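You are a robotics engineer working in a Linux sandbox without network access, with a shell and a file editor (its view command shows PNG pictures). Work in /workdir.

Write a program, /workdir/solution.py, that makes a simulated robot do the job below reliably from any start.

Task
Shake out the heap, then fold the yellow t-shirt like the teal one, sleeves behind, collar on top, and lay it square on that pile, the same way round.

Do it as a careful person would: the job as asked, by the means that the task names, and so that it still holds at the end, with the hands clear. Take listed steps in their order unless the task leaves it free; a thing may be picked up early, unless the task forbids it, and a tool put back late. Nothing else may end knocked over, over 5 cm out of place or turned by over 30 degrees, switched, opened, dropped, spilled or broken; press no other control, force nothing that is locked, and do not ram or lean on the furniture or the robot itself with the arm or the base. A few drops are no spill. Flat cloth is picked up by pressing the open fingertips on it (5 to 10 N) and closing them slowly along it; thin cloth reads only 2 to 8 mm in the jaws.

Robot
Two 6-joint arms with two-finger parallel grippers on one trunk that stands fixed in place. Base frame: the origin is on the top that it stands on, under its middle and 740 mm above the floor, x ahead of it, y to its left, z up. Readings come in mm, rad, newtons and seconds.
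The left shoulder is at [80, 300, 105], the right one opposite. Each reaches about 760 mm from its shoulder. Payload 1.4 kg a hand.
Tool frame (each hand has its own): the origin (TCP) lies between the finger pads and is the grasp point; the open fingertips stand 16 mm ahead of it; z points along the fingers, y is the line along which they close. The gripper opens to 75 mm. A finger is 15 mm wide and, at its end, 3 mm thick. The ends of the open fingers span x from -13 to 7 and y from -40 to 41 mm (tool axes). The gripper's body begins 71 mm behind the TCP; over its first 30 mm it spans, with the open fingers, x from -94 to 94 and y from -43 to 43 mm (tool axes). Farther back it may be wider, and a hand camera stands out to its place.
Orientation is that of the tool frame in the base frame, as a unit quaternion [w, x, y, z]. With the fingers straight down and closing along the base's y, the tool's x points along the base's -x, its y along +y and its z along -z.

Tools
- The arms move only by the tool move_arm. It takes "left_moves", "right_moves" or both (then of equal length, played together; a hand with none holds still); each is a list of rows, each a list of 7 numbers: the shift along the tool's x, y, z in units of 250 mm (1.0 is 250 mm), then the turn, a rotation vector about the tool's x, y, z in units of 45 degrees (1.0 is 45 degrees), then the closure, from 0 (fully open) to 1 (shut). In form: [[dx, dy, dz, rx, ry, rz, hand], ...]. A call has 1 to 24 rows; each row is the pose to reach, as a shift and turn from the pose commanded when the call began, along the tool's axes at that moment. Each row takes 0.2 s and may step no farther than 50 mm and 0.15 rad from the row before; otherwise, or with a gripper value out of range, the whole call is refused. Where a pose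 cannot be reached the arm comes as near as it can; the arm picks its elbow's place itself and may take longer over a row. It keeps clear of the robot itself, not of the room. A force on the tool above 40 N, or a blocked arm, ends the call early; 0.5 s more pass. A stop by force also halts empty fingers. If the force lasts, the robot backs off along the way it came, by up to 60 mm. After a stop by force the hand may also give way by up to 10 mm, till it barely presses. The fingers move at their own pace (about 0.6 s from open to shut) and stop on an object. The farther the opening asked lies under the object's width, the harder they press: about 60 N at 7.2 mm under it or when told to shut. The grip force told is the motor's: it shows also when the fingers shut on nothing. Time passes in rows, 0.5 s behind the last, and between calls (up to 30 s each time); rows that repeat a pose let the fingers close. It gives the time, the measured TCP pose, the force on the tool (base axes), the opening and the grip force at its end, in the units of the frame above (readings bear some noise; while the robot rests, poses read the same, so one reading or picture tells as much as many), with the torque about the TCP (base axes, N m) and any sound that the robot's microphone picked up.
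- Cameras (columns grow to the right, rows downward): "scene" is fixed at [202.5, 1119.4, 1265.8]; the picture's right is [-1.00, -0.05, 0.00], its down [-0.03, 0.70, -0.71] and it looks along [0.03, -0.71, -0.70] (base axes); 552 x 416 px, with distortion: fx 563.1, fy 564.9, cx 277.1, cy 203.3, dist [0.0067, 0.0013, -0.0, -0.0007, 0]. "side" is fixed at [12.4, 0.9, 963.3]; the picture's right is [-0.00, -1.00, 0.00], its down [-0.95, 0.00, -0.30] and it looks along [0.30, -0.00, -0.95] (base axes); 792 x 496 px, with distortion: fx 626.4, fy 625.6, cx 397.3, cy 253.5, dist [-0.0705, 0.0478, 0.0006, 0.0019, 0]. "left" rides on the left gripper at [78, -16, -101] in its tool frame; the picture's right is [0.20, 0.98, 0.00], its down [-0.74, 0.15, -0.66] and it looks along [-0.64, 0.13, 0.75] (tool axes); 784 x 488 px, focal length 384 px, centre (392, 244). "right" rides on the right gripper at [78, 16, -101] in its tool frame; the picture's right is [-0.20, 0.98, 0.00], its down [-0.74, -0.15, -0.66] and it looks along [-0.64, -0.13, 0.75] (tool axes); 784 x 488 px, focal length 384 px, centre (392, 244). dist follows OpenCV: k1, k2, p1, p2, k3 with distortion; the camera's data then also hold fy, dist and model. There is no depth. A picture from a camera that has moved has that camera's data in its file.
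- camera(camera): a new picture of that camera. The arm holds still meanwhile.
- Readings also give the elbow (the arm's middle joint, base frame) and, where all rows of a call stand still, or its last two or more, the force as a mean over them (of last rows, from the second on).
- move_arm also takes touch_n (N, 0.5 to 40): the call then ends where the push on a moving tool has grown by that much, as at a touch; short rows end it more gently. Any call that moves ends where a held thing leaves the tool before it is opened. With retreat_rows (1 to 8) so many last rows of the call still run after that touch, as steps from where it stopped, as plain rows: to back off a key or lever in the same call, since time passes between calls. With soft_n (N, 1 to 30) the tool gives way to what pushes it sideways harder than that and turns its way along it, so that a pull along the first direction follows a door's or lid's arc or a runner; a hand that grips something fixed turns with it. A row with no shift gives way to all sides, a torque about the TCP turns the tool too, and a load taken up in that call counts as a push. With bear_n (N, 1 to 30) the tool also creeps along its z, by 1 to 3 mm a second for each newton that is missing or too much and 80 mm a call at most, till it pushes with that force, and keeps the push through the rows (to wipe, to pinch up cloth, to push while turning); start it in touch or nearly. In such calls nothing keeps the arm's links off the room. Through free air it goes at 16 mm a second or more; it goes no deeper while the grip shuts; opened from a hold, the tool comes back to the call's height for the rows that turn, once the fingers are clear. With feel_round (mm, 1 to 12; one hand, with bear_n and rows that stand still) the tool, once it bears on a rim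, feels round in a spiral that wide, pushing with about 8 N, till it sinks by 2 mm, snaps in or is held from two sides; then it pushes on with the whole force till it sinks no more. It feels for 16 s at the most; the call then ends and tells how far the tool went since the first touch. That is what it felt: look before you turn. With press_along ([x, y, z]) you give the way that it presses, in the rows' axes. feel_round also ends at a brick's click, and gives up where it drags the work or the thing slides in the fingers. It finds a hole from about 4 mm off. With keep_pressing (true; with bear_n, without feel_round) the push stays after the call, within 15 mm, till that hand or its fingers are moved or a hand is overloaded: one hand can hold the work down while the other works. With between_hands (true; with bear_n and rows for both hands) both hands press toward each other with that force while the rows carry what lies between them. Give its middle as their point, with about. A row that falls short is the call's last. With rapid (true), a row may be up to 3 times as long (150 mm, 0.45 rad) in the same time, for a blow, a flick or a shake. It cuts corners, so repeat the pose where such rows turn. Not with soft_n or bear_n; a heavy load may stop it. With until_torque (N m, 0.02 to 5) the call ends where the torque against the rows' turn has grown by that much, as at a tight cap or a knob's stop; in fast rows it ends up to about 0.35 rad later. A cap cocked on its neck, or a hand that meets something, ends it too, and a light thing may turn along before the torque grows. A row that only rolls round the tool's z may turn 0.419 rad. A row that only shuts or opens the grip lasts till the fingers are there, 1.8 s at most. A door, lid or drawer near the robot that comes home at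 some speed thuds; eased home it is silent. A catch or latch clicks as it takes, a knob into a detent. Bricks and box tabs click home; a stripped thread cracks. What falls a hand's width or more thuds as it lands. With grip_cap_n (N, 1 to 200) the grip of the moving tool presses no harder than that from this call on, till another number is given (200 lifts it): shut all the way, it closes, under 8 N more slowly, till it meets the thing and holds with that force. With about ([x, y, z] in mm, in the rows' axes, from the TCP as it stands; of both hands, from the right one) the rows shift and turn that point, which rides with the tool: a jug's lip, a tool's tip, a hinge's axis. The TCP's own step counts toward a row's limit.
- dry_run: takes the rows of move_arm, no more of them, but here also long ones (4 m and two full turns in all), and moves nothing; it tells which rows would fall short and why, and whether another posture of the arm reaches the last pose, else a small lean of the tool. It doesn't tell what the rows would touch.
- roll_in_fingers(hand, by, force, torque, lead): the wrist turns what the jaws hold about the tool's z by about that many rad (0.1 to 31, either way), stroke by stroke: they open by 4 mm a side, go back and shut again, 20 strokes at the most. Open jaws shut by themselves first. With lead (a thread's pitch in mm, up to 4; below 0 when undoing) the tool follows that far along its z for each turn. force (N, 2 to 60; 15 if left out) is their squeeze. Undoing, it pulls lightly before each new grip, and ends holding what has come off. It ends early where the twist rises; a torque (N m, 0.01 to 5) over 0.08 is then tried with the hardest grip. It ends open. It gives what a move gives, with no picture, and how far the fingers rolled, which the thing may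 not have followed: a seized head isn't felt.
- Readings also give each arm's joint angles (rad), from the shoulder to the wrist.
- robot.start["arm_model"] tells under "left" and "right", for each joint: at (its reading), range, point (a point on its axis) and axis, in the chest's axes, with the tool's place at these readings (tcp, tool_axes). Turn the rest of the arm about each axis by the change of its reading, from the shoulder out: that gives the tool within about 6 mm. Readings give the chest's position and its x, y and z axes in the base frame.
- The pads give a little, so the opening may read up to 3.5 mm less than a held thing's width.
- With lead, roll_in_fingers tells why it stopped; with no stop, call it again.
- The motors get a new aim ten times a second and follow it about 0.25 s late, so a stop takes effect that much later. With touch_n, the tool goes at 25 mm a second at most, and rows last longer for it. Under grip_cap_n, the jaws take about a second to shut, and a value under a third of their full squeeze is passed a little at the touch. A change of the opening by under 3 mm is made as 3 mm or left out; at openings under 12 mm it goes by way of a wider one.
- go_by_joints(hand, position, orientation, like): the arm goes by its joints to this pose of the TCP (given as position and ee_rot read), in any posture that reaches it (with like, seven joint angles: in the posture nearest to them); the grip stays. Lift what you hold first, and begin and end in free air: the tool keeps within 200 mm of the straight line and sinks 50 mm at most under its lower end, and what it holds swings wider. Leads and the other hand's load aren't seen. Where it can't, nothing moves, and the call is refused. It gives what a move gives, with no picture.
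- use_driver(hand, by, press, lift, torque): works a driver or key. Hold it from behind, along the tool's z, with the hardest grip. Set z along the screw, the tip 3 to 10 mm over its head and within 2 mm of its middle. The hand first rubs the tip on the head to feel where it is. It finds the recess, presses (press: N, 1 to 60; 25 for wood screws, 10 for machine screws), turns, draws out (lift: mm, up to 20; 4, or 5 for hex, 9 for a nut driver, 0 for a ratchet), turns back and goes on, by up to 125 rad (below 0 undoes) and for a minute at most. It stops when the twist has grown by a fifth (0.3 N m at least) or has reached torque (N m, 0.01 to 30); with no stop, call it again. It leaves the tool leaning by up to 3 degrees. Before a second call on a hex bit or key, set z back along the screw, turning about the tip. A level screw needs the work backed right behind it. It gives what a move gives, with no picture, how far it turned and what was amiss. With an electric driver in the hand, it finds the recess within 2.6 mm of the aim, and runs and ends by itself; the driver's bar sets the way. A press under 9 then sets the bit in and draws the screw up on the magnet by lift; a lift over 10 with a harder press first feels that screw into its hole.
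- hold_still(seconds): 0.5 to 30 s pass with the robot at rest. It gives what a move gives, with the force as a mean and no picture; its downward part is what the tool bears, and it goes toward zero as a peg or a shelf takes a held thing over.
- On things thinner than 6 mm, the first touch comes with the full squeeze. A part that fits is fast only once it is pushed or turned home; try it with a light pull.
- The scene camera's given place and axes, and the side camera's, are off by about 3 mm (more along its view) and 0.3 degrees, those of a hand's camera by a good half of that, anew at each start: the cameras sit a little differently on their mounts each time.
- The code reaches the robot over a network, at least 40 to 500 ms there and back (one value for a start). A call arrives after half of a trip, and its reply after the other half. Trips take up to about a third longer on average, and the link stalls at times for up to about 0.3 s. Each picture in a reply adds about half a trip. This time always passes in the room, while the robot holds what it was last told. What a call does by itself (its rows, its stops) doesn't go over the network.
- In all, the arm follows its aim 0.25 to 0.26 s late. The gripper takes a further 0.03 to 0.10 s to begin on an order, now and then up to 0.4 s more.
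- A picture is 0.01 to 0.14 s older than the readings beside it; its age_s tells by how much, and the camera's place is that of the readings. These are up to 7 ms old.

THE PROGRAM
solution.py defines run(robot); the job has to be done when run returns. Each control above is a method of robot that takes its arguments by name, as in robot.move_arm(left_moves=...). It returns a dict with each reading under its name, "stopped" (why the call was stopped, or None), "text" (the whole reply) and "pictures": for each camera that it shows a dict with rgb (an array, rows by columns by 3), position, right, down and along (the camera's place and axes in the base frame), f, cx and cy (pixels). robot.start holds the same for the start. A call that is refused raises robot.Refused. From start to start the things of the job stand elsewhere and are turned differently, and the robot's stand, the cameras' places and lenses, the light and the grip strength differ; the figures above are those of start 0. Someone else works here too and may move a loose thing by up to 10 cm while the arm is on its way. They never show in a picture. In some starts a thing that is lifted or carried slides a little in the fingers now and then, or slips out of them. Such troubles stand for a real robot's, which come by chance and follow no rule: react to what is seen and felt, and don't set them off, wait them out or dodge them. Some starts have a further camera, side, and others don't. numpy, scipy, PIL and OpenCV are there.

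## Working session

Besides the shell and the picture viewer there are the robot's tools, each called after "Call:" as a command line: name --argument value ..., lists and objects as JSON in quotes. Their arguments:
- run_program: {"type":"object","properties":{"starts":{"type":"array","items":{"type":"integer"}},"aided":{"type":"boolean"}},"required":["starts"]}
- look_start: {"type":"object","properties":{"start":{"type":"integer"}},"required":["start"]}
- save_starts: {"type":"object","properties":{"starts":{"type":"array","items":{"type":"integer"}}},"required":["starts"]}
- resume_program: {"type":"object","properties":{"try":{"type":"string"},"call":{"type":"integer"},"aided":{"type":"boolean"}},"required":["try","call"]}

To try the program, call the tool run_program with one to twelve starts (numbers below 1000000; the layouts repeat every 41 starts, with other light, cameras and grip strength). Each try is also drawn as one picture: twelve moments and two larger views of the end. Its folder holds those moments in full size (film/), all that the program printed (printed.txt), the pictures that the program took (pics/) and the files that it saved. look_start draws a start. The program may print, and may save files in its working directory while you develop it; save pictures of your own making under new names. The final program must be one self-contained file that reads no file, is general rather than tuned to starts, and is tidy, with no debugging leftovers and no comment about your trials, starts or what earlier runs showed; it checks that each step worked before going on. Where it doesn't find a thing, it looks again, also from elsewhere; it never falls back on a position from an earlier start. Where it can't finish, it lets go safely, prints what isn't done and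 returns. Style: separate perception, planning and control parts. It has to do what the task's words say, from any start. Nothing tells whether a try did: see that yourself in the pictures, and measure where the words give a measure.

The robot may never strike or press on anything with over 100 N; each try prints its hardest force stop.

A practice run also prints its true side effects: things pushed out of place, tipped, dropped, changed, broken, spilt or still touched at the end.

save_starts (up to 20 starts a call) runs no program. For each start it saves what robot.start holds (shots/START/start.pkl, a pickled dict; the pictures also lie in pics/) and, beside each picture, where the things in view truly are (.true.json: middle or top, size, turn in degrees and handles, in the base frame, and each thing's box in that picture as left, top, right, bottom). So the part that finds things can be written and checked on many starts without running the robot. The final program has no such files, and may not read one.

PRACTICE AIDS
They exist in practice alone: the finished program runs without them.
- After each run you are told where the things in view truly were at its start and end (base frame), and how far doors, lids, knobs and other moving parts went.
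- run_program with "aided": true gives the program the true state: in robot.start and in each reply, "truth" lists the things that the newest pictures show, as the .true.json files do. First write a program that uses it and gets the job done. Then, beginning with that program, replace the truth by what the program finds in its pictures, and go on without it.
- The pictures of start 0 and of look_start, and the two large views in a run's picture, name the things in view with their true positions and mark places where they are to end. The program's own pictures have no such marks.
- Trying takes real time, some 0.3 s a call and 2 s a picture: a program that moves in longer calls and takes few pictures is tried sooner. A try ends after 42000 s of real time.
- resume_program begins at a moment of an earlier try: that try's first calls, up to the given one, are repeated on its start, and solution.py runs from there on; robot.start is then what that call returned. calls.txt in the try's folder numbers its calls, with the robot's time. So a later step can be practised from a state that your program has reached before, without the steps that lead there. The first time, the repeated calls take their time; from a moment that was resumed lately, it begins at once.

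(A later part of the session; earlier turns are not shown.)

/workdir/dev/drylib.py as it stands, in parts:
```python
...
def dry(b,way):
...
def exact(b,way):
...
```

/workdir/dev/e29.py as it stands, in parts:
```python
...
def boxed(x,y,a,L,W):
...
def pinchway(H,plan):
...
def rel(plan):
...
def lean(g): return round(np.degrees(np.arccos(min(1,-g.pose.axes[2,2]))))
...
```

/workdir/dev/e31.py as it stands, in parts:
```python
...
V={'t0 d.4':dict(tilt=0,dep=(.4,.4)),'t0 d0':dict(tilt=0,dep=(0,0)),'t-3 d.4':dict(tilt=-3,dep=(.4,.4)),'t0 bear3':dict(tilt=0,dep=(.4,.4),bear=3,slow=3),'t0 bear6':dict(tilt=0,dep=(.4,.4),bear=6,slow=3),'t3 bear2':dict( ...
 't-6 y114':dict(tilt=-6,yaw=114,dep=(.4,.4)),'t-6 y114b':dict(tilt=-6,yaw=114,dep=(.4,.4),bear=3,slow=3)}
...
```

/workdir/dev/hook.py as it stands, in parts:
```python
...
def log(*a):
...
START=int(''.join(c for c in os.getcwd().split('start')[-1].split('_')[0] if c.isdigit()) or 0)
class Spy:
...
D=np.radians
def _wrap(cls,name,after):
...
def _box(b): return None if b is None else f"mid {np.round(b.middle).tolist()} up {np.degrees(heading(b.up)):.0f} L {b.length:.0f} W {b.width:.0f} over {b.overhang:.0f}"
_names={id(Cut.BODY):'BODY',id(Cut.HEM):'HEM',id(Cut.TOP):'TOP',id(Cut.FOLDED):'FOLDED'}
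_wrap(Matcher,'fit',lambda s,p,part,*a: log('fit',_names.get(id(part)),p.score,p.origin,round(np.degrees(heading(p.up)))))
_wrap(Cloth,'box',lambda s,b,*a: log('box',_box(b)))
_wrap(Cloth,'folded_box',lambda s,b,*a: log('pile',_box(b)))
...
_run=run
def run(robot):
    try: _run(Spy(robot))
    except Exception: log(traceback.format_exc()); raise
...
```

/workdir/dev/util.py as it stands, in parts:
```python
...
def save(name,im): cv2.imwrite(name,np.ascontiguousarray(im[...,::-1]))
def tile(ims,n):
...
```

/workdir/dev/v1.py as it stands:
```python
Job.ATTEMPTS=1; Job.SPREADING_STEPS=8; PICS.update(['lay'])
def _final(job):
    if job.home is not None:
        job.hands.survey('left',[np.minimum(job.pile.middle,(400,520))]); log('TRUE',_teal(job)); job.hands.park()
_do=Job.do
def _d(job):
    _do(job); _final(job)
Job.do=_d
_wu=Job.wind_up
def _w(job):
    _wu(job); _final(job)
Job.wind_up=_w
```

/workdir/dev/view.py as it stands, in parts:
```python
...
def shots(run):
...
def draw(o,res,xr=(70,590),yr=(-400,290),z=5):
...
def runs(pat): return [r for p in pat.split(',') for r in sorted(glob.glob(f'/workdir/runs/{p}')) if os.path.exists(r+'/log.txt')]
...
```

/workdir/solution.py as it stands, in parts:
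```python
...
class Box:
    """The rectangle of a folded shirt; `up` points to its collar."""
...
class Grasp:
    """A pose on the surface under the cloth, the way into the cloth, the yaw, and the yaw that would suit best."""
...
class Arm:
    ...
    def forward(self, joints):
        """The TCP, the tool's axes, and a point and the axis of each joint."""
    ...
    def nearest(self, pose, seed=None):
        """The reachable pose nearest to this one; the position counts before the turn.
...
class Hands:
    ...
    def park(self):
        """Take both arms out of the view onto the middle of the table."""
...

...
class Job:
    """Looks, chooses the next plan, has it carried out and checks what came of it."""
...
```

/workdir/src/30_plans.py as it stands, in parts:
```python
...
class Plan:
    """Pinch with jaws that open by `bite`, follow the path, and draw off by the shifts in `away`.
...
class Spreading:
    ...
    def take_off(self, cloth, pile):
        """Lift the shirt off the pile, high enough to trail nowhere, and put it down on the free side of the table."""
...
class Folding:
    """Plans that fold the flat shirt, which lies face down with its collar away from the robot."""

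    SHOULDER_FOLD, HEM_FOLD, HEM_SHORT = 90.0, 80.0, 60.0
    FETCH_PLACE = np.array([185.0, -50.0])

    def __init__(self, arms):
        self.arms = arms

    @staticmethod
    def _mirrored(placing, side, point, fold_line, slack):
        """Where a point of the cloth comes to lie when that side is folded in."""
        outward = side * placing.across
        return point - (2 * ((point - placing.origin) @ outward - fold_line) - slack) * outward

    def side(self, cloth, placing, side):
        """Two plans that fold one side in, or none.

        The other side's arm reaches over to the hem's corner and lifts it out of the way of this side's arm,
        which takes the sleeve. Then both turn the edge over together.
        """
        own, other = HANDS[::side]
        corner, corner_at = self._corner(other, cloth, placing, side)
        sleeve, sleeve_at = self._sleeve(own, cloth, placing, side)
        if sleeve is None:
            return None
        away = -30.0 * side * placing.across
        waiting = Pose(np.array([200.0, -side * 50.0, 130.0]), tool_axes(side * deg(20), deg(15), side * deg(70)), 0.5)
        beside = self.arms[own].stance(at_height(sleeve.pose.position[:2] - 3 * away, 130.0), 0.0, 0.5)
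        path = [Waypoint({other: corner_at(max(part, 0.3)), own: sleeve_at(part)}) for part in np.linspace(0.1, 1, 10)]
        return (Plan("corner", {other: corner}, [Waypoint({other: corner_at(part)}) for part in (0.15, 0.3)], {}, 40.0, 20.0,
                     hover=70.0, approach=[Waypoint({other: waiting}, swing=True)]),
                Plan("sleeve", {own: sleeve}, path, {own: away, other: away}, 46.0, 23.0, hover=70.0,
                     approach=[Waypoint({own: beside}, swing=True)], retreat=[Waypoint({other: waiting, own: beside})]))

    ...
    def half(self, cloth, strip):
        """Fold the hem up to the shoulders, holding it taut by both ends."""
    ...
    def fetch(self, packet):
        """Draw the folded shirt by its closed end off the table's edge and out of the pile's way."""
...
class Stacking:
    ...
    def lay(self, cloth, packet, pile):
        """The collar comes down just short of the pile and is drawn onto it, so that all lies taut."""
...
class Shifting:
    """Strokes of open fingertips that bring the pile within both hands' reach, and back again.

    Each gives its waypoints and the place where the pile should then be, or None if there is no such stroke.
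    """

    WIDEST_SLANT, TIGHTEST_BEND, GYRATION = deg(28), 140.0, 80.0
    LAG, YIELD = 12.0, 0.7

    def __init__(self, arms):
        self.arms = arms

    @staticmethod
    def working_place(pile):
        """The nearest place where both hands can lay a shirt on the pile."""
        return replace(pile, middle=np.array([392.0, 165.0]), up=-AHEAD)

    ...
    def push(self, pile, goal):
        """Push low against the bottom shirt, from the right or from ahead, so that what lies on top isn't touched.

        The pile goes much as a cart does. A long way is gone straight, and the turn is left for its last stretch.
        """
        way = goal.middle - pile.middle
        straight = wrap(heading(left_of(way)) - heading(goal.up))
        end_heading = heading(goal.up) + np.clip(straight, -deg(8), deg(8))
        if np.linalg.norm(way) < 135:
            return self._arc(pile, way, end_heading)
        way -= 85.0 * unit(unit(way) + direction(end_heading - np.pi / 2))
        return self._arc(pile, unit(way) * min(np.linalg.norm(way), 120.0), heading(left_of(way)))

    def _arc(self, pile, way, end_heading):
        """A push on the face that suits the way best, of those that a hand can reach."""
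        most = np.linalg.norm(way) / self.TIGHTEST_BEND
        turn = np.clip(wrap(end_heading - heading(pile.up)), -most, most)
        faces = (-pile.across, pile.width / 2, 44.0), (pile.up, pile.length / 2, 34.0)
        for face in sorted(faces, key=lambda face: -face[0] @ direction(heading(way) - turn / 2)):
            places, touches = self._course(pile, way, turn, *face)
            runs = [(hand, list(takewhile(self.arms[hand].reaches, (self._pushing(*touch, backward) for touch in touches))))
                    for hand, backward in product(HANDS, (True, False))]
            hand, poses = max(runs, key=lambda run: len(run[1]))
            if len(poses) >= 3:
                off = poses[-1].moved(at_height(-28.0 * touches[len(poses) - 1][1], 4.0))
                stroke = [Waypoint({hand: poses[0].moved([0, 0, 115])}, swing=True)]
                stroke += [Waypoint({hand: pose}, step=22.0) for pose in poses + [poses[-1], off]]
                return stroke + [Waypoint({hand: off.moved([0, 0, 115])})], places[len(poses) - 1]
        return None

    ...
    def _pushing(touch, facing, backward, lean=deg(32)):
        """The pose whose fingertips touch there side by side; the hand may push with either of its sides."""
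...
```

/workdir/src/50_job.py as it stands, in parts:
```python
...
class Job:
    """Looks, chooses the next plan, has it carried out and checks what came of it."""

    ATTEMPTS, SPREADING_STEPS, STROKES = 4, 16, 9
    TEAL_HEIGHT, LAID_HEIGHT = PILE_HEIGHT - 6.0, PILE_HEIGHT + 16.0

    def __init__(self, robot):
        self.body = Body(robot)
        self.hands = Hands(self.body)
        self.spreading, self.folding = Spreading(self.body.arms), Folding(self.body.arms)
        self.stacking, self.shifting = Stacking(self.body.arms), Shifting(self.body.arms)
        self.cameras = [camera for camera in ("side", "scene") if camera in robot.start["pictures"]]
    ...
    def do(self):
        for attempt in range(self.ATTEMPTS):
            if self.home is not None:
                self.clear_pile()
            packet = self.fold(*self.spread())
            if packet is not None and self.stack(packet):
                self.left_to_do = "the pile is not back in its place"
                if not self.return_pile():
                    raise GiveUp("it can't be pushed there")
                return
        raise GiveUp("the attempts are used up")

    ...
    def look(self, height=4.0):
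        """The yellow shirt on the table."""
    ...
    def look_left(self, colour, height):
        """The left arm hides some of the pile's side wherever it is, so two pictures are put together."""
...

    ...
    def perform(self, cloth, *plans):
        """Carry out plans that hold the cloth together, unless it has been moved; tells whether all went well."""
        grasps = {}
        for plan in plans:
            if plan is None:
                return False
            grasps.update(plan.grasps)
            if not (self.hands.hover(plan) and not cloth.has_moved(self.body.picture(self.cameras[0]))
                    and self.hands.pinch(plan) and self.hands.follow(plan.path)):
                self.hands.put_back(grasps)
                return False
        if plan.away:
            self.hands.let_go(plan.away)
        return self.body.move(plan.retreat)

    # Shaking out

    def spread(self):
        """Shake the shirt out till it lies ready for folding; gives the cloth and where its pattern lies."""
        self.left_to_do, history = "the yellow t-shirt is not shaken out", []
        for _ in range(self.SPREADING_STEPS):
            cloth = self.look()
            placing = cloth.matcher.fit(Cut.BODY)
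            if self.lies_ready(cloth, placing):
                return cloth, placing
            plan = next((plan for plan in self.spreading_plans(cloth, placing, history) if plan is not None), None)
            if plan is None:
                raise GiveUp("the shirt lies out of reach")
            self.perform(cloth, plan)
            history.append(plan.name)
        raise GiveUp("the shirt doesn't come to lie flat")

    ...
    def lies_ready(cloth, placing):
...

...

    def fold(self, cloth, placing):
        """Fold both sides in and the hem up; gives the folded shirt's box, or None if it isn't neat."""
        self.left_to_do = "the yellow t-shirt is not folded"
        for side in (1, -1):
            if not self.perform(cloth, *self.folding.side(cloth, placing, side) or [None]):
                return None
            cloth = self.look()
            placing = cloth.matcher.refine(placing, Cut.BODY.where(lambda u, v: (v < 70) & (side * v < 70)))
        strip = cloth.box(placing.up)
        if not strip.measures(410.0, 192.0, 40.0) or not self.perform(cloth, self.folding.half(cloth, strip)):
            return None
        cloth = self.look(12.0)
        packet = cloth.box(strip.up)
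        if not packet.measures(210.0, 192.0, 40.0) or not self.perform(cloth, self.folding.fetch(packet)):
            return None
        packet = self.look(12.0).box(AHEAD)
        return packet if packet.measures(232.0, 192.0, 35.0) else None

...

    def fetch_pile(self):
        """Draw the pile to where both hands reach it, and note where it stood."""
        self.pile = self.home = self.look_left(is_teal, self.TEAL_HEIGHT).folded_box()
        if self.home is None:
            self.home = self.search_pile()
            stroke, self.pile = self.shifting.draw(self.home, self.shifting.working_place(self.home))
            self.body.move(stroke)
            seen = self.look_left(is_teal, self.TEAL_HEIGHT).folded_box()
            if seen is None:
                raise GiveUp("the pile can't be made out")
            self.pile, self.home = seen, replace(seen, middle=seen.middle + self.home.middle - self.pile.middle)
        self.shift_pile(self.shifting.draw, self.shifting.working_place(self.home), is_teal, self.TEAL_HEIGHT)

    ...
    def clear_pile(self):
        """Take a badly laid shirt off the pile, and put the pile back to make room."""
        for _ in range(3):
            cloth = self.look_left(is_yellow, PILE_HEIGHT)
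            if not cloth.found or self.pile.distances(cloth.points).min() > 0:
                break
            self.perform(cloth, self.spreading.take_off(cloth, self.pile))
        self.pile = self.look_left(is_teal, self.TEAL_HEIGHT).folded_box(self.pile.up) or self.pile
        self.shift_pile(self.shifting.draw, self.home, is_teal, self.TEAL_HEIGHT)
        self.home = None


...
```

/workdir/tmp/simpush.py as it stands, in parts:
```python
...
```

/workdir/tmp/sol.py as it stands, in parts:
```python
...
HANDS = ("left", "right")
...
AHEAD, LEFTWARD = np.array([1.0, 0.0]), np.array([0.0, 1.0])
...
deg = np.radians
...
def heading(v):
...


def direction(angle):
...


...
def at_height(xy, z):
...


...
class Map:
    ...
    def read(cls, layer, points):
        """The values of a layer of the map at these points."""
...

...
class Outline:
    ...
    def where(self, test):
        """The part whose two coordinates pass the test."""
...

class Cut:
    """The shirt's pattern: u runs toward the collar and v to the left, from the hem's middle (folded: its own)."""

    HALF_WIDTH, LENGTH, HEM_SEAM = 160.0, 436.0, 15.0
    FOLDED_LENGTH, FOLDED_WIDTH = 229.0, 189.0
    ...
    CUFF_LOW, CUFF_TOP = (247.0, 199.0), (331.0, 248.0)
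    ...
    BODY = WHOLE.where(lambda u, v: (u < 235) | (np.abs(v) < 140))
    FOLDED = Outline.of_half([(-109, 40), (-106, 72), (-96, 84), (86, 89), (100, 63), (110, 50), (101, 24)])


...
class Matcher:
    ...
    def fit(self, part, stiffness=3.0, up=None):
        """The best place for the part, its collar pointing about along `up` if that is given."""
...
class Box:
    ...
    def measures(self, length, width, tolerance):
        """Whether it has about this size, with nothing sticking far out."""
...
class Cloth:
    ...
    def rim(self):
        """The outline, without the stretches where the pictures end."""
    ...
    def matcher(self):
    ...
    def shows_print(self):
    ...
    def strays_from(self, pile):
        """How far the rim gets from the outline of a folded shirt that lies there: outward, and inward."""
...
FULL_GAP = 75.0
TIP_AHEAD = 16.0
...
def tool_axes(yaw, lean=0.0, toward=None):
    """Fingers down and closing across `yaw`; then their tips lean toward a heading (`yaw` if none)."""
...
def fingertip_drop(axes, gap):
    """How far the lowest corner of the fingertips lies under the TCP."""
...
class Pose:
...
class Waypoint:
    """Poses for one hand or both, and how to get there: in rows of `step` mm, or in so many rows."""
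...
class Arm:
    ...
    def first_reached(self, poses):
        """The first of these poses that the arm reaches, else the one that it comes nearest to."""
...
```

```bash
cd /workdir && python3 - <<'EOF'
p='src/30_plans.py'; s=open(p).read()
def rep(a,b):
    global s
    assert s.count(a)>=1,a
    s=s.replace(a,b)
rep('''            runs = [(hand, list(takewhile(self.arms[hand].reaches, (self._pushing(*touch, backward) for touch in touches))))
                    for hand, backward in product(HANDS, (True, False))]
''','''            runs = [(hand, self._run(self.arms[hand], touches, sign)) for hand, sign in product(HANDS, (-1, 1))]
''')
i=s.index("    @staticmethod\n    def _pushing")
s=s[:i]+'''    @staticmethod
    def _run(arm, touches, sign):
        """Leaning poses whose fingertips touch there side by side, as far as the arm gets with that side ahead."""
        def pushing(touch, facing, lean):
            axes = tool_axes(heading(sign * facing), lean, heading(facing))
            ahead = TIP_AHEAD * np.sin(lean) + 8.0 * np.cos(lean)
            return Pose(at_height(touch - ahead * facing, 10.0 + fingertip_drop(axes, FULL_GAP)), axes)

        leans = deg([32, 38, 26, 44, 20])
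        return list(takewhile(arm.reaches, (arm.first_reached(pushing(*touch, lean) for lean in leans) for touch in touches)))
'''
open(p,'w').write(s)
EOF
cat src/*.py > tmp/sol.py; time python3 tmp/simpush.py
```

```text
0:rrll 0/8 | 1:rr- 158/39 | 2:rrlll 1/8 | 3:rrll 3/8 | 4:rr- 137/30 | 5:rrll 0/8 | 6:rll 1/8 | 7:rrll 0/-1 | 8:rr- 185/39 | 9:rrrl 1/1 | 10:rll 1/-8 | 11:rrrl 3/8 | 12:rrrl 1/8 | 13:rl 0/-8 | 14:rrlll 6/13 | 15:rrll 1/8 | 16:r- 137/31 | 17:rrlll 8/17 | 18:rrrlll 3/8 | 19:rrlll 0/3 | 20:rrrlll 8/16 | 21:rr- 189/37 | 22:rrl 1/-8 | 23:rrlll 4/10 | 24:rrr- 164/47 | 25:rr- 140/17 | 26:rl 1/4 | 27:rl 3/-8 | 28:rll 0/-8 | 29:rrll 1/8 | 30:rr- 150/33 | 31:rll 0/8 | 32:rr- 153/14 | 33:rrrlll 1/8 | 34:rrrlll 5/11 | 35:rrll 3/8 | 36:rrll 0/-2 | 37:rrrlll 0/8 | 38:rll 1/-8 | 39:rrll 1/8 | 40:rrll 1/8
real	0m10.262s
user	0m10.438s
sys	0m0.024s
```

```bash
cd /workdir && python3 - <<'EOF'
p='src/30_plans.py'; s=open(p).read()
def rep(a,b):
    global s
    assert s.count(a)>=1,a
    s=s.replace(a,b)
rep('''        The pile goes much as a cart does. A long way is gone straight, and the turn is left for its last stretch.
        """
        way = goal.middle - pile.middle
''','''        The pile goes much as a cart does. Between the arms it is kept square, as they couldn't push it otherwise.
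        A long way is gone straight, and the turn is left for its last stretch.
        """
        way = goal.middle - pile.middle
        if pile.middle[1] < self.BETWEEN_ARMS:
            bearing = min(heading(way), deg(118))
            return self._arc(pile, (self.BETWEEN_ARMS + 25.0 - pile.middle[1]) * direction(bearing), bearing / 3 + deg(150))
''')
rep("LAG, YIELD = 12.0, 0.7","LAG, YIELD, BETWEEN_ARMS = 12.0, 0.7, 240.0")
open(p,'w').write(s)
EOF
cat src/*.py > tmp/sol.py; time python3 tmp/simpush.py
```

```text
0:rlll 1/8 | 1:rll 11/17 | 2:rlll 0/8 | 3:rll 4/8 | 4:rl 14/8 | 5:rlll 1/8 | 6:rll 2/8 | 7:rll 1/-7 | 8:rll 10/15 | 9:rl 8/-1 | 10:rll 0/-8 | 11:rl 9/8 | 12:rl 8/8 | 13:rl 1/-8 | 14:rlll 1/8 | 15:rll 1/4 | 16:rl 6/8 | 17:rlll 4/13 | 18:rlll 0/8 | 19:rlll 0/-0 | 20:rlll 5/10 | 21:rll 9/12 | 22:rl 2/-8 | 23:rlll 1/8 | 24:rll- 10/24 | 25:rl 19/8 | 26:rl 2/-0 | 27:rll 1/-8 | 28:rll 1/-8 | 29:rlll 0/8 | 30:rll 7/8 | 31:rll 0/6 | 32:rl 17/8 | 33:rlll 0/8 | 34:rlll 3/8 | 35:rlll 3/8 | 36:rll 1/-8 | 37:rlll 0/8 | 38:rll 0/-8 | 39:rll 1/5 | 40:rlll 3/8
real	0m7.446s
user	0m7.594s
sys	0m0.043s
```

```bash
cd /workdir && sed -i 's|return self._arc(pile, (self.BETWEEN_ARMS + 25.0 - pile.middle\[1\]) \* direction(bearing), bearing / 3 + deg(150))|way = (self.BETWEEN_ARMS + 25.0 - pile.middle[1]) * direction(bearing)\n            return self._arc(pile, way, heading(-AHEAD) + (bearing - heading(LEFTWARD)) / 3)|' src/30_plans.py && python3 - <<'EOF'
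s=open('/workdir/dev/e29.py').read()
i=s.index("def run(robot)")
s=s[:i]+'''def elbow(b,way): return min(b.arms['left'].forward(b.arms['left'].nearest(w.poses['left'])[0])[2][2][0] for w in way)
def run(robot):
    robot=Spy(robot); J=Job(robot); b=J.body; H=J.hands
    H.park()
    c,s=boxed(140,0,0,415,186); exact(b,J.folding.half(c,s).approach)
    for W in (150,170):
        for x in (118,135,155):
            out=[]
            for y,a in ((-25,0),(0,0),(25,0),(0,7),(0,-7)):
                c,s=boxed(x,y,a,415,W); P=J.folding.half(c,s); out.append(dry(b,pinchway(H,P)+P.path[1::2]+rel(P)))
            log('V half',W,x,*out)
    for px,py,ph in ((392,165,0),(375,180,0),(405,150,0),(385,175,10),(385,175,-10),(385,185,0),(400,180,0)):
        out=[]
        for x,y,a in ((195,-50,0),(180,-65,8),(180,-65,-8),(210,-35,0)):
            c,s=boxed(x,y,a,230,175); P=J.stacking.lay(c,s,Box(np.array([px,py],float),-direction(D(ph)),229,189)); out.append(dry(b,pinchway(H,P)+P.path+rel(P)))
        log('V lay',px,py,ph,*out,'elbow',round(elbow(b,P.path)),'leans',[lean(Grasp(P.path[k].poses[h],0)) for k in (3,-1) for h in HANDS])
'''
open('/workdir/dev/e32.py','w').write(s)
EOF
cat src/*.py dev/hook.py dev/drylib.py dev/e32.py > solution.py; python3 -m py_compile solution.py
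```

```text
(no output)
```

Call:
run_program --starts '[113]' --aided true

```text
start 113: the program ran to its end; ended at 34 s after 65 calls; force stops 0; side effects: none; picture: runs/052_start113/film.png
truly, at the start (base frame, mm): yellow t-shirt middle [333.0, -221.0, 32.0], its own corners (two of the hem, then the upper outer ends) [[254.0, -225.0, 1.0], [326.0, -216.0, 1.0], [382.0, -319.0, 1.0], [278.0, -144.0, 1.0]], the middle of its top edge [417.0, -243.0, 5.0], 20% lying open; folded teal t-shirt middle [351.0, 460.0, 31.0], turned 89.0 degrees; folded red t-shirt middle [353.0, 459.0, 10.0], turned 86.0 degrees
truly, at the end (base frame, mm): yellow t-shirt middle [333.0, -221.0, 32.0], its own corners (two of the hem, then the upper outer ends) [[254.0, -225.0, 1.0], [326.0, -216.0, 1.0], [382.0, -319.0, 1.0], [278.0, -144.0, 1.0]], the middle of its top edge [417.0, -243.0, 5.0], 20% lying open; folded teal t-shirt middle [351.0, 460.0, 31.0], turned 89.0 degrees; folded red t-shirt middle [353.0, 459.0, 10.0], turned 86.0 degrees
```

```bash
cd /workdir && grep -E "^V|Error" runs/052_*/log.txt
```

```text
V half 150 118 ok*l14 ok*l14 ok*r14 ok*r13 ok*l13
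V half 150 135 ok*l14 ok*l14 ok*l14 ok*r13 ok*l13
V half 150 155 ok*l13 ok*l13 ok*l13 ok*r13 ok*l13
V half 170 118 ok*l14 ok*l14 ok*r14 ok*r13 ok*l13
V half 170 135 ok*l14 ok*l14 ok*l14 ok*r13 ok*l13
V half 170 155 ok*l13 ok*l13 ok*r13 ok*r13 ok*l13
V lay 392 165 0 ok ok ok ok elbow -60 leans [38, 30, 28, 29]
V lay 375 180 0 ok ok ok ok elbow -84 leans [40, 31, 28, 29]
V lay 405 150 0 ok ok ok ok elbow -30 leans [34, 30, 28, 29]
V lay 385 175 10 ok ok ok ok elbow -51 leans [34, 30, 28, 31]
V lay 385 175 -10 ok*l9 ok*l9 ok*l9 ok*l9 elbow -67 leans [42, 38, 28, 28]
V lay 385 185 0 ok ok ok ok elbow -76 leans [40, 33, 28, 29]
V lay 400 180 0 ok ok ok ok elbow -56 leans [38, 33, 28, 30]
```

```bash
cd /workdir && python3 - <<'EOF'
p='src/30_plans.py'; s=open(p).read()
def rep(a,b):
    global s
    assert s.count(a)>=1,a
    s=s.replace(a,b)
rep("np.array([392.0, 165.0])","np.array([400.0, 160.0])")
rep('''        if sleeve is None:
            return None
        away''','''        if sleeve is None:
            return []
        away''')
rep('''        return (Plan("corner"''','''        return [Plan("corner"''')
rep('''retreat=[Waypoint({other: waiting, own: beside})]))''','''retreat=[Waypoint({other: waiting, own: beside})])]''')
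open(p,'w').write(s)

p='src/50_job.py'; s=open(p).read()
rep("ATTEMPTS, SPREADING_STEPS, STROKES = 4, 16, 9","ATTEMPTS, TRIES, SPREADING_STEPS, STROKES = 4, 3, 16, 9")
rep('''            packet = self.fold(*self.spread())
            if packet is not None and self.stack(packet):''','''            self.spread()
            if self.fold() and self.stack():''')
rep('''        """Shake the shirt out till it lies ready for folding; gives the cloth and where its pattern lies."""''',
'''        """Shake the shirt out till it lies ready for folding."""''')
rep("                return cloth, placing\n","                return\n")
rep('''        for plan in plans:
            if plan is None:
                return False
            grasps''','''        for plan in plans:
            grasps''')
rep('''    # Shaking out
''','''    def persist(self, planner, height):
        """Look, plan and act till it has gone well; False if it doesn't, or if the cloth isn't fit for the step."""
        for _ in range(self.TRIES):
            cloth = self.look(height)
            plans = planner(cloth)
            if not plans or None in plans:
                return False
            if self.perform(cloth, *plans):
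                return True
        return False

    # Shaking out
''')
i=s.index("    def fold(self, cloth, placing):"); j=s.index("    def fetch_pile(self):")
s=s[:i]+'''    def fold(self):
        """Fold both sides in and the hem up, and draw the packet aside; tells whether it has come out neat."""
        self.left_to_do = "the yellow t-shirt is not folded"
        steps = (self.left_side, 4.0), (self.right_side, 4.0), (self.hem_up, 8.0), (self.aside, 12.0)
        return all(self.persist(*step) for step in steps) and self.packet(self.look(20.0)) is not None

    def left_side(self, cloth):
        placing = cloth.matcher.fit(Cut.BODY)
        return self.lies_ready(cloth, placing) and self.folding.side(cloth, placing, 1)

    def right_side(self, cloth):
        placing = cloth.matcher.fit(Cut.RIGHT_SIDE, up=AHEAD)
        return placing.score > 0.7 and self.folding.side(cloth, placing, -1)

    def hem_up(self, cloth):
        strip = cloth.box(AHEAD)
        return strip.measures(410.0, 185.0, 40.0) and [self.folding.half(cloth, strip)]

    def aside(self, cloth):
        packet = cloth.box(AHEAD)
        return packet.measures(205.0, 185.0, 40.0) and [self.folding.fetch(packet)]

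    @staticmethod
    def packet(cloth):
        """The box of the folded shirt, or None if it isn't neat."""
        box = cloth.box(AHEAD)
        return box if box.measures(229.0, 185.0, 35.0) else None

    # Stacking

    def stack(self):
        """Draw the pile within reach and lay the folded shirt on it; tells whether it lies there neatly."""
        self.left_to_do = "the yellow t-shirt is folded but not on the pile"
        self.fetch_pile()
        self.persist(self.onto_pile, 20.0)
        self.left_to_do = "the yellow t-shirt doesn't lie neatly on the pile"
        laid = self.look_left(is_yellow, self.LAID_HEIGHT)
        return laid.found and laid.shows_print() and max(laid.strays_from(self.pile)) < 24

    def onto_pile(self, cloth):
        packet = self.packet(cloth)
        return packet and not cloth.shows_print() and [self.stacking.lay(cloth, packet, self.pile)]

'''+s[j:]
rep('''            self.perform(cloth, self.spreading.take_off(cloth, self.pile))''','''            plan = self.spreading.take_off(cloth, self.pile)
            if plan is not None:
                self.perform(cloth, plan)''')
open(p,'w').write(s)
p='src/15_shirt.py'; s=open(p).read()
rep("    FOLDED = Outline","    RIGHT_SIDE = BODY.where(lambda u, v: v < 60)\n    FOLDED = Outline")
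open(p,'w').write(s)
p='dev/hook.py'; s=open(p).read()
rep("id(Cut.HEM):'HEM'","id(Cut.RIGHT_SIDE):'RIGHT',id(Cut.HEM):'HEM'")
rep("_wrap(Cloth,'box',lambda s,b,*a: log('box',_box(b)))","""def _widths(c,b):
    U=(c.rim.points-b.middle)@b.up/b.length+0.5; V=(c.rim.points-b.middle)@b.across
    return [int(np.ptp(V[abs(U-u)<0.04])) for u in (0.12,0.3,0.5,0.7,0.85) if (abs(U-u)<0.04).any()]
_wrap(Cloth,'box',lambda s,b,*a: log('box',_box(b),_widths(s,b)))""")
open(p,'w').write(s)
EOF
cat > dev/v2.py <<'EOF'
Folding.HEM_FOLD=(82.0,72.0)[START%2]
EOF
cat src/*.py > tmp/sol.py; python3 tmp/simpush.py | tr '|' '\n' | grep -- - | grep -E "[a-z]-" | tr '\n' ' '; dev/mk.sh dev/v1.py dev/v2.py; cat dev/fake.py | head -60
```

```text
 24:rll- 9/26   25:rl- 22/8  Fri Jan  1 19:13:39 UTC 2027
"""a kinematic stand-in for the robot, to catch plain errors before a run"""
import sys,os,pickle,json,glob,copy,numpy as np
from scipy.spatial.transform import Rotation as Rot
class Fake:
    class Refused(Exception): pass
    def __init__(s,n,run=None,k=None):
        s.start=pickle.load(open(f'/workdir/shots/{n}/start.pkl','rb'))
        s.start['truth']=json.load(open(f'/workdir/shots/{n}/pics/000_side.true.json'))['things']
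        s.st=copy.deepcopy(s.start); s.pics=dict(s.start['pictures'])
        if run:
            sys.path.insert(0,'/workdir/dev'); from view import shots,loadpic
            T=[x for x in shots(glob.glob(f'/workdir/runs/{run}')[0]) if x['n']==int(k)][0]; s.pics['side']=loadpic(T['f'])
            for t in s.start['truth']+s.st['truth']:
                if 'yellow' in t['name']: t.update(own_corners=T['own'],neck=T['neck'])
    def out(s): return dict(s.st,text='',stopped=None)
    def camera(s,camera): return dict(s.out(),pictures={camera:s.pics[camera]})
    def dry_run(s,**kw): return dict(text='all rows are reached',stopped=None)
    def hold_still(s,seconds): s.st['time']+=seconds; return s.out()
    def go_by_joints(s,hand,position,orientation,like=None):
        s.st[hand+'_position']=list(position); s.st[hand+'_ee_rot']=list(orientation); s.st['time']+=2; return s.out()
    def move_arm(s,rapid=False,**kw):
        for h in ('left','right'):
            if h+'_moves' not in kw: continue
            m=np.array(kw[h+'_moves']); assert len(m)<=24
            q=s.st[h+'_ee_rot']; R=Rot.from_quat([*q[1:],q[0]]); k=3 if rapid else 1
            mm=np.r_[np.zeros((1,7)),m]
            assert np.linalg.norm(np.diff(mm[:,:3],axis=0),axis=1).max()*250<=50*k
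            rr=Rot.from_rotvec(mm[:,3:6]*np.pi/4); assert (rr[:-1].inv()*rr[1:]).magnitude().max()<=0.15*k
            if np.linalg.norm(np.diff(mm[:,3:6],axis=0),axis=1).max()*np.pi/4>0.15*k: print('rotvec step',np.linalg.norm(np.diff(mm[:,3:6],axis=0),axis=1).max()*np.pi/4)
            s.st[h+'_position']=(np.array(s.st[h+'_position'])+R.apply(m[-1,:3]*250)).tolist()
            q=(R*rr[-1]).as_quat(); s.st[h+'_ee_rot']=[q[3],*q[:3]]; s.st[h+'_finger_gap']=round(max(75*(1-m[-1,6]),4),1); s.st[h+'_finger_force']=50.*(m[-1,6]>.95)
        s.st['time']=round(s.st['time']+0.7+0.2*len(m),1)
        return s.out()
if __name__=='__main__':
    n=int(sys.argv[1]); d=f'/workdir/tmp/fake_start{n}'; os.makedirs(d,exist_ok=True); os.chdir(d)
    if os.path.exists('log.txt'): os.remove('log.txt')
    sys.path.insert(0,'/workdir'); import solution
    if os.environ.get('NOPRINT'): solution.Cloth.shows_print=lambda s: False
    if os.environ.get('STEPS'): solution.Job.SPREADING_STEPS=int(os.environ['STEPS'])
    if os.environ.get('EXEC'): exec(os.environ['EXEC'],solution.__dict__)
    solution.run(Fake(n,*sys.argv[2:])); print(open('log.txt').read() if os.path.exists('log.txt') else '')
```

```bash
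cd /workdir && EXEC="Job.lies_ready=staticmethod(lambda c,p: True); Box.measures=lambda *a:True; Cloth.shows_print=lambda s:False" python3 dev/fake.py 19 045_start19 45 | grep -E "PLAN|Error|Not done|RES|STROKE|BACK|fit R|line" | cut -c1-140 | head -30
```

```text
Not done: the yellow t-shirt is folded but not on the pile (an arm finds no smooth way to its next place).
PLAN corner True {'right': ([184.0, 171.0], -1, 1)}
PLAN sleeve True {'left': ([514.0, 205.0], -36, 13)}
fit RIGHT 0.9 [156.3, 16.3] -2
PLAN corner True {'left': ([182.0, -139.0], -2, 7)}
PLAN sleeve True {'right': ([512.0, -188.0], 32, 13)}
PLAN half True {'left': ([170.0, 165.0], -102, 28), 'right': ([169.0, -131.0], 102, 28)}
PLAN fetch True {'right': ([163.0, 3.0], 90, 12)}
STROKE draw from (220, 533, 23) to (400, 160, 0) goal (400, 160, 0)
PLAN lay True {'left': ([169.0, 163.0], -102, 28), 'right': ([168.0, -130.0], 102, 28)}
BACK True mid [220.0, 533.0] up -157 L 229 W 189 over 0 mid [220.0, 533.0] up -157 L 229 W 189 over 0
```

Call:
run_program --starts '[113,114,115,116,117,118,119,120,121,122,123,124]' --aided true

```text
start 113: the program ran to its end; ended at 389 s after 163 calls; force stops 0; side effects: child pile was pushed out of place; child pile was pushed out of place; picture: runs/053_start113/film.png
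truly, at the start (base frame, mm): yellow t-shirt middle [333.0, -221.0, 32.0], its own corners (two of the hem, then the upper outer ends) [[254.0, -225.0, 1.0], [326.0, -216.0, 1.0], [382.0, -319.0, 1.0], [278.0, -144.0, 1.0]], the middle of its top edge [417.0, -243.0, 5.0], 20% lying open; folded teal t-shirt middle [351.0, 460.0, 31.0], turned 89.0 degrees; folded red t-shirt middle [353.0, 459.0, 10.0], turned 86.0 degrees
truly, at the end (base frame, mm): yellow t-shirt middle [402.0, 466.0, 56.0], its own corners (two of the hem, then the upper outer ends) [[332.0, 436.0, 51.0], [344.0, 528.0, 48.0], [388.0, 472.0, 60.0], [356.0, 427.0, 52.0]], the middle of its top edge [278.0, 483.0, 31.0], 29% lying open; folded teal t-shirt middle [402.0, 470.0, 31.0], turned 82.0 degrees; folded red t-shirt middle [391.0, 393.0, 10.0], turned 67.0 degrees
The yellow t-shirt lies folded on the pile.

start 114: the program ran to its end; ended at 403 s after 161 calls; force stops 0; side effects: none; picture: runs/053_start114/film.png
truly, at the start (base frame, mm): yellow t-shirt middle [333.0, -221.0, 32.0], its own corners (two of the hem, then the upper outer ends) [[254.0, -225.0, 1.0], [326.0, -216.0, 1.0], [382.0, -319.0, 1.0], [278.0, -144.0, 1.0]], the middle of its top edge [417.0, -243.0, 5.0], 20% lying open; folded teal t-shirt middle [277.0, 357.0, 31.0], turned 96.0 degrees; folded red t-shirt middle [277.0, 351.0, 10.0], turned 93.0 degrees
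truly, at the end (base frame, mm): yellow t-shirt middle [314.0, 384.0, 54.0], its own corners (two of the hem, then the upper outer ends) [[239.0, 302.0, 45.0], [217.0, 440.0, 49.0], [291.0, 368.0, 71.0], [271.0, 363.0, 57.0]], the middle of its top edge [205.0, 338.0, 43.0], 30% lying open; folded teal t-shirt middle [304.0, 390.0, 31.0], turned 99.0 degrees; folded red t-shirt middle [307.0, 368.0, 10.0], turned 99.0 degrees
Not done: the yellow t-shirt doesn't lie neatly on the pile (the attempts are used up).

start 115: the program ran to its end; ended at 356 s after 150 calls; force stops 0; side effects: child pile was pushed out of place; picture: runs/053_start115/film.png
truly, at the start (base frame, mm): yellow t-shirt middle [327.0, -139.0, 32.0], its own corners (two of the hem, then the upper outer ends) [[406.0, -135.0, 1.0], [334.0, -144.0, 1.0], [278.0, -41.0, 1.0], [382.0, -216.0, 1.0]], the middle of its top edge [243.0, -117.0, 5.0], 21% lying open; folded red t-shirt middle [205.0, 560.0, 10.0], turned 91.0 degrees; folded teal t-shirt middle [205.0, 565.0, 31.0], turned 93.0 degrees
truly, at the end (base frame, mm): yellow t-shirt middle [373.0, 256.0, 57.0], its own corners (two of the hem, then the upper outer ends) [[283.0, 200.0, 46.0], [301.0, 330.0, 47.0], [300.0, 281.0, 47.0], [332.0, 233.0, 73.0]], the middle of its top edge [266.0, 223.0, 43.0], 28% lying open; folded teal t-shirt middle [361.0, 268.0, 31.0], turned 90.0 degrees; folded red t-shirt middle [359.0, 251.0, 10.0], turned 89.0 degrees
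Not done: the yellow t-shirt doesn't lie neatly on the pile (the attempts are used up).

start 116: the program ran to its end; ended at 456 s after 166 calls; force stops 0; side effects: child pile was pushed out of place; picture: runs/053_start116/film.png
truly, at the start (base frame, mm): yellow t-shirt middle [327.0, -139.0, 32.0], its own corners (two of the hem, then the upper outer ends) [[406.0, -135.0, 1.0], [334.0, -144.0, 1.0], [278.0, -41.0, 1.0], [382.0, -216.0, 1.0]], the middle of its top edge [243.0, -117.0, 5.0], 21% lying open; folded red t-shirt middle [232.0, 532.0, 10.0], turned 70.0 degrees; folded teal t-shirt middle [230.0, 536.0, 31.0], turned 73.0 degrees
truly, at the end (base frame, mm): yellow t-shirt middle [247.0, 559.0, 51.0], its own corners (two of the hem, then the upper outer ends) [[166.0, 494.0, 55.0], [181.0, 616.0, 31.0], [234.0, 565.0, 49.0], [176.0, 549.0, 57.0]], the middle of its top edge [130.0, 541.0, 39.0], 30% lying open; folded teal t-shirt middle [235.0, 550.0, 25.0], turned 99.0 degrees; folded red t-shirt middle [266.0, 422.0, 10.0], turned 91.0 degrees
The yellow t-shirt lies folded on the pile.

start 117: the program ran to its end; ended at 439 s after 186 calls; force stops 0; side effects: none; picture: runs/053_start117/film.png
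truly, at the start (base frame, mm): yellow t-shirt middle [333.0, -121.0, 32.0], its own corners (two of the hem, then the upper outer ends) [[254.0, -125.0, 1.0], [326.0, -116.0, 1.0], [382.0, -219.0, 1.0], [278.0, -44.0, 1.0]], the middle of its top edge [417.0, -143.0, 5.0], 20% lying open; folded red t-shirt middle [217.0, 516.0, 10.0], turned 75.0 degrees; folded teal t-shirt middle [215.0, 517.0, 31.0], turned 77.0 degrees
truly, at the end (base frame, mm): yellow t-shirt middle [245.0, 522.0, 55.0], its own corners (two of the hem, then the upper outer ends) [[157.0, 509.0, 52.0], [188.0, 578.0, 48.0], [213.0, 606.0, 55.0], [194.0, 514.0, 67.0]], the middle of its top edge [116.0, 514.0, 31.0], 30% lying open; folded teal t-shirt middle [239.0, 526.0, 31.0], turned 82.0 degrees; folded red t-shirt middle [241.0, 519.0, 10.0], turned 85.0 degrees; iron cord middle [-226.0, 650.0, 176.0]; linen press cord middle [-246.0, 508.0, 134.0]
Not done: the yellow t-shirt doesn't lie neatly on the pile (the attempts are used up).

start 118: the program ran to its end; ended at 391 s after 157 calls; force stops 0; side effects: child pile was pushed out of place; picture: runs/053_start118/film.png
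truly, at the start (base frame, mm): yellow t-shirt middle [327.0, -239.0, 32.0], its own corners (two of the hem, then the upper outer ends) [[406.0, -235.0, 1.0], [334.0, -244.0, 1.0], [278.0, -141.0, 1.0], [382.0, -316.0, 1.0]], the middle of its top edge [243.0, -217.0, 5.0], 21% lying open; folded teal t-shirt middle [297.0, 417.0, 31.0], turned 112.0 degrees; folded red t-shirt middle [300.0, 413.0, 10.0], turned 109.0 degrees
truly, at the end (base frame, mm): yellow t-shirt middle [313.0, 439.0, 53.0], its own corners (two of the hem, then the upper outer ends) [[256.0, 367.0, 44.0], [222.0, 531.0, 9.0], [273.0, 439.0, 63.0], [252.0, 405.0, 60.0]], the middle of its top edge [193.0, 387.0, 38.0], 32% lying open; folded teal t-shirt middle [308.0, 429.0, 31.0], turned 107.0 degrees; folded red t-shirt middle [327.0, 365.0, 10.0], turned 90.0 degrees; linen press plug middle [-172.0, 500.0, 220.0], turned -90.0 degrees; iron cord middle [-226.0, 550.0, 176.0]
The yellow t-shirt lies folded on the pile.

start 119: the program ran to its end; ended at 354 s after 149 calls; force stops 0; side effects: none; picture: runs/053_start119/film.png
truly, at the start (base frame, mm): yellow t-shirt middle [333.0, -121.0, 32.0], its own corners (two of the hem, then the upper outer ends) [[254.0, -125.0, 1.0], [326.0, -116.0, 1.0], [382.0, -219.0, 1.0], [278.0, -44.0, 1.0]], the middle of its top edge [417.0, -143.0, 5.0], 20% lying open; folded red t-shirt middle [204.0, 522.0, 10.0], turned 101.0 degrees; folded teal t-shirt middle [203.0, 531.0, 31.0], turned 104.0 degrees
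truly, at the end (base frame, mm): yellow t-shirt middle [351.0, 5.0, 12.0], its own corners (two of the hem, then the upper outer ends) [[305.0, 72.0, 28.0], [135.0, 22.0, 18.0], [418.0, 13.0, 15.0], [439.0, 2.0, 20.0]], the middle of its top edge [531.0, 3.0, 2.0], 40% lying open; folded teal t-shirt middle [203.0, 531.0, 31.0], turned 104.0 degrees; folded red t-shirt middle [204.0, 522.0, 10.0], turned 101.0 degrees
Not done: the yellow t-shirt is not folded (the attempts are used up).

start 120: the program ran to its end; ended at 520 s after 184 calls; force stops 0; side effects: none; picture: runs/053_start120/film.png
truly, at the start (base frame, mm): yellow t-shirt middle [333.0, -221.0, 32.0], its own corners (two of the hem, then the upper outer ends) [[254.0, -225.0, 1.0], [326.0, -216.0, 1.0], [382.0, -319.0, 1.0], [278.0, -144.0, 1.0]], the middle of its top edge [417.0, -243.0, 5.0], 20% lying open; folded teal t-shirt middle [344.0, 441.0, 31.0], turned 109.0 degrees; folded red t-shirt middle [346.0, 435.0, 10.0], turned 106.0 degrees
truly, at the end (base frame, mm): yellow t-shirt middle [351.0, 450.0, 55.0], its own corners (two of the hem, then the upper outer ends) [[284.0, 375.0, 46.0], [267.0, 485.0, 51.0], [336.0, 456.0, 46.0], [295.0, 428.0, 68.0]], the middle of its top edge [246.0, 407.0, 43.0], 29% lying open; folded teal t-shirt middle [321.0, 457.0, 31.0], turned 106.0 degrees; folded red t-shirt middle [328.0, 435.0, 10.0], turned 103.0 degrees; linen press plug middle [-172.0, 500.0, 220.0], turned -90.0 degrees; iron cord middle [-226.0, 550.0, 176.0]
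Not done: the yellow t-shirt doesn't lie neatly on the pile (the attempts are used up).

start 121: the program ran to its end; ended at 439 s after 169 calls; force stops 0; side effects: child pile was pushed out of place; picture: runs/053_start121/film.png
truly, at the start (base frame, mm): yellow t-shirt middle [333.0, -221.0, 32.0], its own corners (two of the hem, then the upper outer ends) [[254.0, -225.0, 1.0], [326.0, -216.0, 1.0], [382.0, -319.0, 1.0], [278.0, -144.0, 1.0]], the middle of its top edge [417.0, -243.0, 5.0], 20% lying open; folded teal t-shirt middle [287.0, 433.0, 31.0], turned 100.0 degrees; folded red t-shirt middle [287.0, 424.0, 10.0], turned 97.0 degrees
truly, at the end (base frame, mm): yellow t-shirt middle [388.0, 251.0, 55.0], its own corners (two of the hem, then the upper outer ends) [[295.0, 216.0, 46.0], [288.0, 282.0, 46.0], [332.0, 282.0, 59.0], [346.0, 235.0, 65.0]], the middle of its top edge [279.0, 228.0, 43.0], 26% lying open; folded teal t-shirt middle [363.0, 253.0, 31.0], turned 90.0 degrees; folded red t-shirt middle [362.0, 240.0, 10.0], turned 88.0 degrees
Not done: the yellow t-shirt doesn't lie neatly on the pile (the attempts are used up).

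start 122: the program ran to its end; ended at 410 s after 170 calls; force stops 0; side effects: none; picture: runs/053_start122/film.png
truly, at the start (base frame, mm): yellow t-shirt middle [327.0, -139.0, 32.0], its own corners (two of the hem, then the upper outer ends) [[406.0, -135.0, 1.0], [334.0, -144.0, 1.0], [278.0, -41.0, 1.0], [382.0, -216.0, 1.0]], the middle of its top edge [243.0, -117.0, 5.0], 21% lying open; folded teal t-shirt middle [229.0, 481.0, 31.0], turned 82.0 degrees; folded red t-shirt middle [231.0, 484.0, 10.0], turned 80.0 degrees
truly, at the end (base frame, mm): yellow t-shirt middle [273.0, 480.0, 56.0], its own corners (two of the hem, then the upper outer ends) [[179.0, 441.0, 53.0], [190.0, 533.0, 56.0], [242.0, 491.0, 69.0], [214.0, 483.0, 64.0]], the middle of its top edge [163.0, 508.0, 43.0], 29% lying open; folded teal t-shirt middle [260.0, 472.0, 31.0], turned 88.0 degrees; folded red t-shirt middle [261.0, 453.0, 10.0], turned 96.0 degrees
The yellow t-shirt lies folded on the pile.

start 123: the program ran to its end; ended at 226 s after 82 calls; force stops 0; side effects: none; picture: runs/053_start123/film.png
truly, at the start (base frame, mm): yellow t-shirt middle [327.0, -139.0, 32.0], its own corners (two of the hem, then the upper outer ends) [[406.0, -135.0, 1.0], [334.0, -144.0, 1.0], [278.0, -41.0, 1.0], [382.0, -216.0, 1.0]], the middle of its top edge [243.0, -117.0, 5.0], 21% lying open; folded teal t-shirt middle [245.0, 495.0, 31.0], turned 94.0 degrees; folded red t-shirt middle [244.0, 490.0, 10.0], turned 91.0 degrees
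truly, at the end (base frame, mm): yellow t-shirt middle [311.0, -27.0, 5.0], its own corners (two of the hem, then the upper outer ends) [[525.0, -173.0, 15.0], [508.0, 144.0, 9.0], [197.0, 207.0, 15.0], [190.0, -270.0, 11.0]], the middle of its top edge [285.0, -33.0, 6.0], 77% lying open; folded teal t-shirt middle [245.0, 495.0, 31.0], turned 94.0 degrees; folded red t-shirt middle [244.0, 490.0, 10.0], turned 91.0 degrees
Not done: the yellow t-shirt is not shaken out (the shirt doesn't come to lie flat).

start 124: the program ran to its end; ended at 401 s after 155 calls; force stops 0; side effects: none; picture: runs/053_start124/film.png
truly, at the start (base frame, mm): yellow t-shirt middle [333.0, -221.0, 32.0], its own corners (two of the hem, then the upper outer ends) [[254.0, -225.0, 1.0], [326.0, -216.0, 1.0], [382.0, -319.0, 1.0], [278.0, -144.0, 1.0]], the middle of its top edge [417.0, -243.0, 5.0], 20% lying open; folded teal t-shirt middle [330.0, 400.0, 31.0], turned 66.0 degrees; folded red t-shirt middle [332.0, 391.0, 10.0], turned 64.0 degrees
truly, at the end (base frame, mm): yellow t-shirt middle [365.0, 425.0, 55.0], its own corners (two of the hem, then the upper outer ends) [[285.0, 392.0, 49.0], [308.0, 503.0, 48.0], [329.0, 444.0, 67.0], [329.0, 447.0, 53.0]], the middle of its top edge [240.0, 439.0, 38.0], 29% lying open; folded teal t-shirt middle [362.0, 436.0, 31.0], turned 74.0 degrees; folded red t-shirt middle [353.0, 393.0, 10.0], turned 72.0 degrees; iron cord middle [-226.0, 550.0, 176.0]
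The yellow t-shirt lies folded on the pile.
```

```bash
cd /workdir && cat > tmp/end.py <<'EOF'
import sys; sys.path.insert(0,'/workdir/dev')
from view import *
ims=[]
for r in runs(sys.argv[1]):
    S=shots(r); k=[i for i,o in enumerate(S) if o['plan'].startswith('lay') and o['kind']=='LOOK']
    if not k: continue
    o=S[k[0]]; ims.append(draw(o,1.0,xr=(230,550),yr=(10,310),z=60))
save('/workdir/tmp/a.png',tile(ims,5))
EOF
python3 tmp/end.py "053*"; cat > tmp/len.sh <<'EOF'
for r in runs/$1*; do echo -n "${r##*start}: "; grep -E "^box|^PLAN (half|fetch|lay)|^pinch|STRAYS|follow False" $r/log.txt | awk '/^box/{p=1} p' | sed -E 's/ \{.*//; s/box mid \[[^]]*\] up //; s/over/o/; s/, /,/g' | uniq | tr '\n' ';' | sed 's/PLAN //g; s/True//g; s/pinch //g; s/ ;/;/g; s/L //g; s/ W /x/g'; echo; done
EOF
bash tmp/len.sh 053 | cut -c1-420
```

```text
113: -4 430x165 o 2 [156,160,164,167,167];half; [4.1,1.6];-5 219x171 o 3 [171,169,170,168,169];fetch; [4.6];-0 230x169 o 1 [167,169,169,166,165];-1 229x169 o 2 [165,169,169,166,164];lay; [5.4,5.4];STRAYS 18.35 6.72;180 240x184 o 9 [169,174,187,190,171];
114: 0 420x186 o 5 [175,182,187,187,190];half; [3.5,2.9];-0 210x189 o 2 [190,187,189,189,187];fetch; [4.1];0 217x188 o 2 [185,183,187,187,185];0 217x188 o 2 [184,183,187,187,186];lay; [6.1,7.0];STRAYS 33.63 13.19;-166 235x205 o 9 [187,196,207,214,198];
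115: 0 415x174 o 9 [155,165,173,175,183];half; [3.1,5.1];3 204x184 o 2 [179,177,184,185,181];fetch; [4.2];1 215x182 o 4 [171,174,181,183,182];1 215x182 o 3 [171,174,181,183,181];lay; [5.4,7.7];STRAYS 35.72 20.43;-174 225x198 o 10 [175,184,198,200,198];
116: -5 406x193 o 5 [172,185,191,193,198];half; [3.0,3.9];-5 201x197 o 2 [196,193,197,199,196];fetch; [4.6];-4 218x195 o 2 [189,190,195,196,193];lay; [4.1,6.0];STRAYS 15.18 2.07;180 234x204 o 5 [183,190,199,207,207];
117: 4 423x187 o 13 [142,159,174,196,191];half; [3.5,2.2];5 212x192 o 16 [179,206,192,189,189];fetch; [5.7];-5 222x192 o 11 [190,202,190,188,186];-5 222x192 o 11 [191,202,191,188,186];lay; [7.3,6.2];STRAYS 26.1 16.38;-175 227x208 o 7 [177,201,209,211,206];
118: 5 418x184 o 1 [185,185,184,179,172];half; [2.2,3.2];7 204x188 o 2 [183,186,190,188,184];fetch; [3.4];0 231x180 o 4 [176,179,179,181,175];0 232x182 o 4 [176,179,183,183,175];lay; [4.9,6.1];STRAYS 16.69 0.17;-174 248x195 o 5 [183,190,198,198,183];
119: 2 432x166 o 9 [125,134,157,172,180];half; [3.0,13.1];follow False [2.8,0.0];1 414x178 o 3 [77,147,177,179,179];half;False [47.1,45.1];0 413x178 o 5 [77,148,177,179,179];half;False [47.1,48.1];
120: 0 415x184 o 5 [149,169,173,187,190];half; [2.3,3.0];0 202x192 o 3 [192,191,192,190,190];fetch; [3.6];-5 221x190 o 3 [187,189,190,190,187];-5 221x190 o 3 [186,189,190,190,188];lay; [3.1,6.5];STRAYS 33.66 35.51;-175 227x201 o 6 [181,191,204,207,178];
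121: 0 411x176 o 4 [160,168,174,177,181];half; [3.5,7.0];0 204x181 o 2 [178,178,180,181,175];fetch; [6.5];3 206x181 o 4 [172,176,182,180,176];3 207x182 o 2 [172,177,182,182,177];lay; [6.8,8.1];STRAYS 22.02 27.29;-171 218x181 o 13 [170,175,180,197,182];
122: -2 412x181 o 3 [171,178,181,181,184];half; [5.0,4.0];-4 205x184 o 1 [184,181,184,184,178];fetch; [4.0];-5 213x181 o 2 [177,178,183,182,175];-5 213x181 o 2 [177,178,183,182,176];lay; [6.8,5.2];STRAYS 15.51 14.66;178 226x191 o 2 [180,184,190,192,195];
123: 
124: -1 417x185 o 3 [178,183,185,184,182];half; [3.2,3.5];-2 201x184 o 4 [189,184,184,183,179];fetch; [3.8];-0 220x181 o 4 [180,178,182,180,174];-0 221x181 o 4 [180,178,182,180,174];lay; [4.8,6.4];STRAYS 21.46 22.86;-174 238x194 o 8 [180,188,196,204,174];
```

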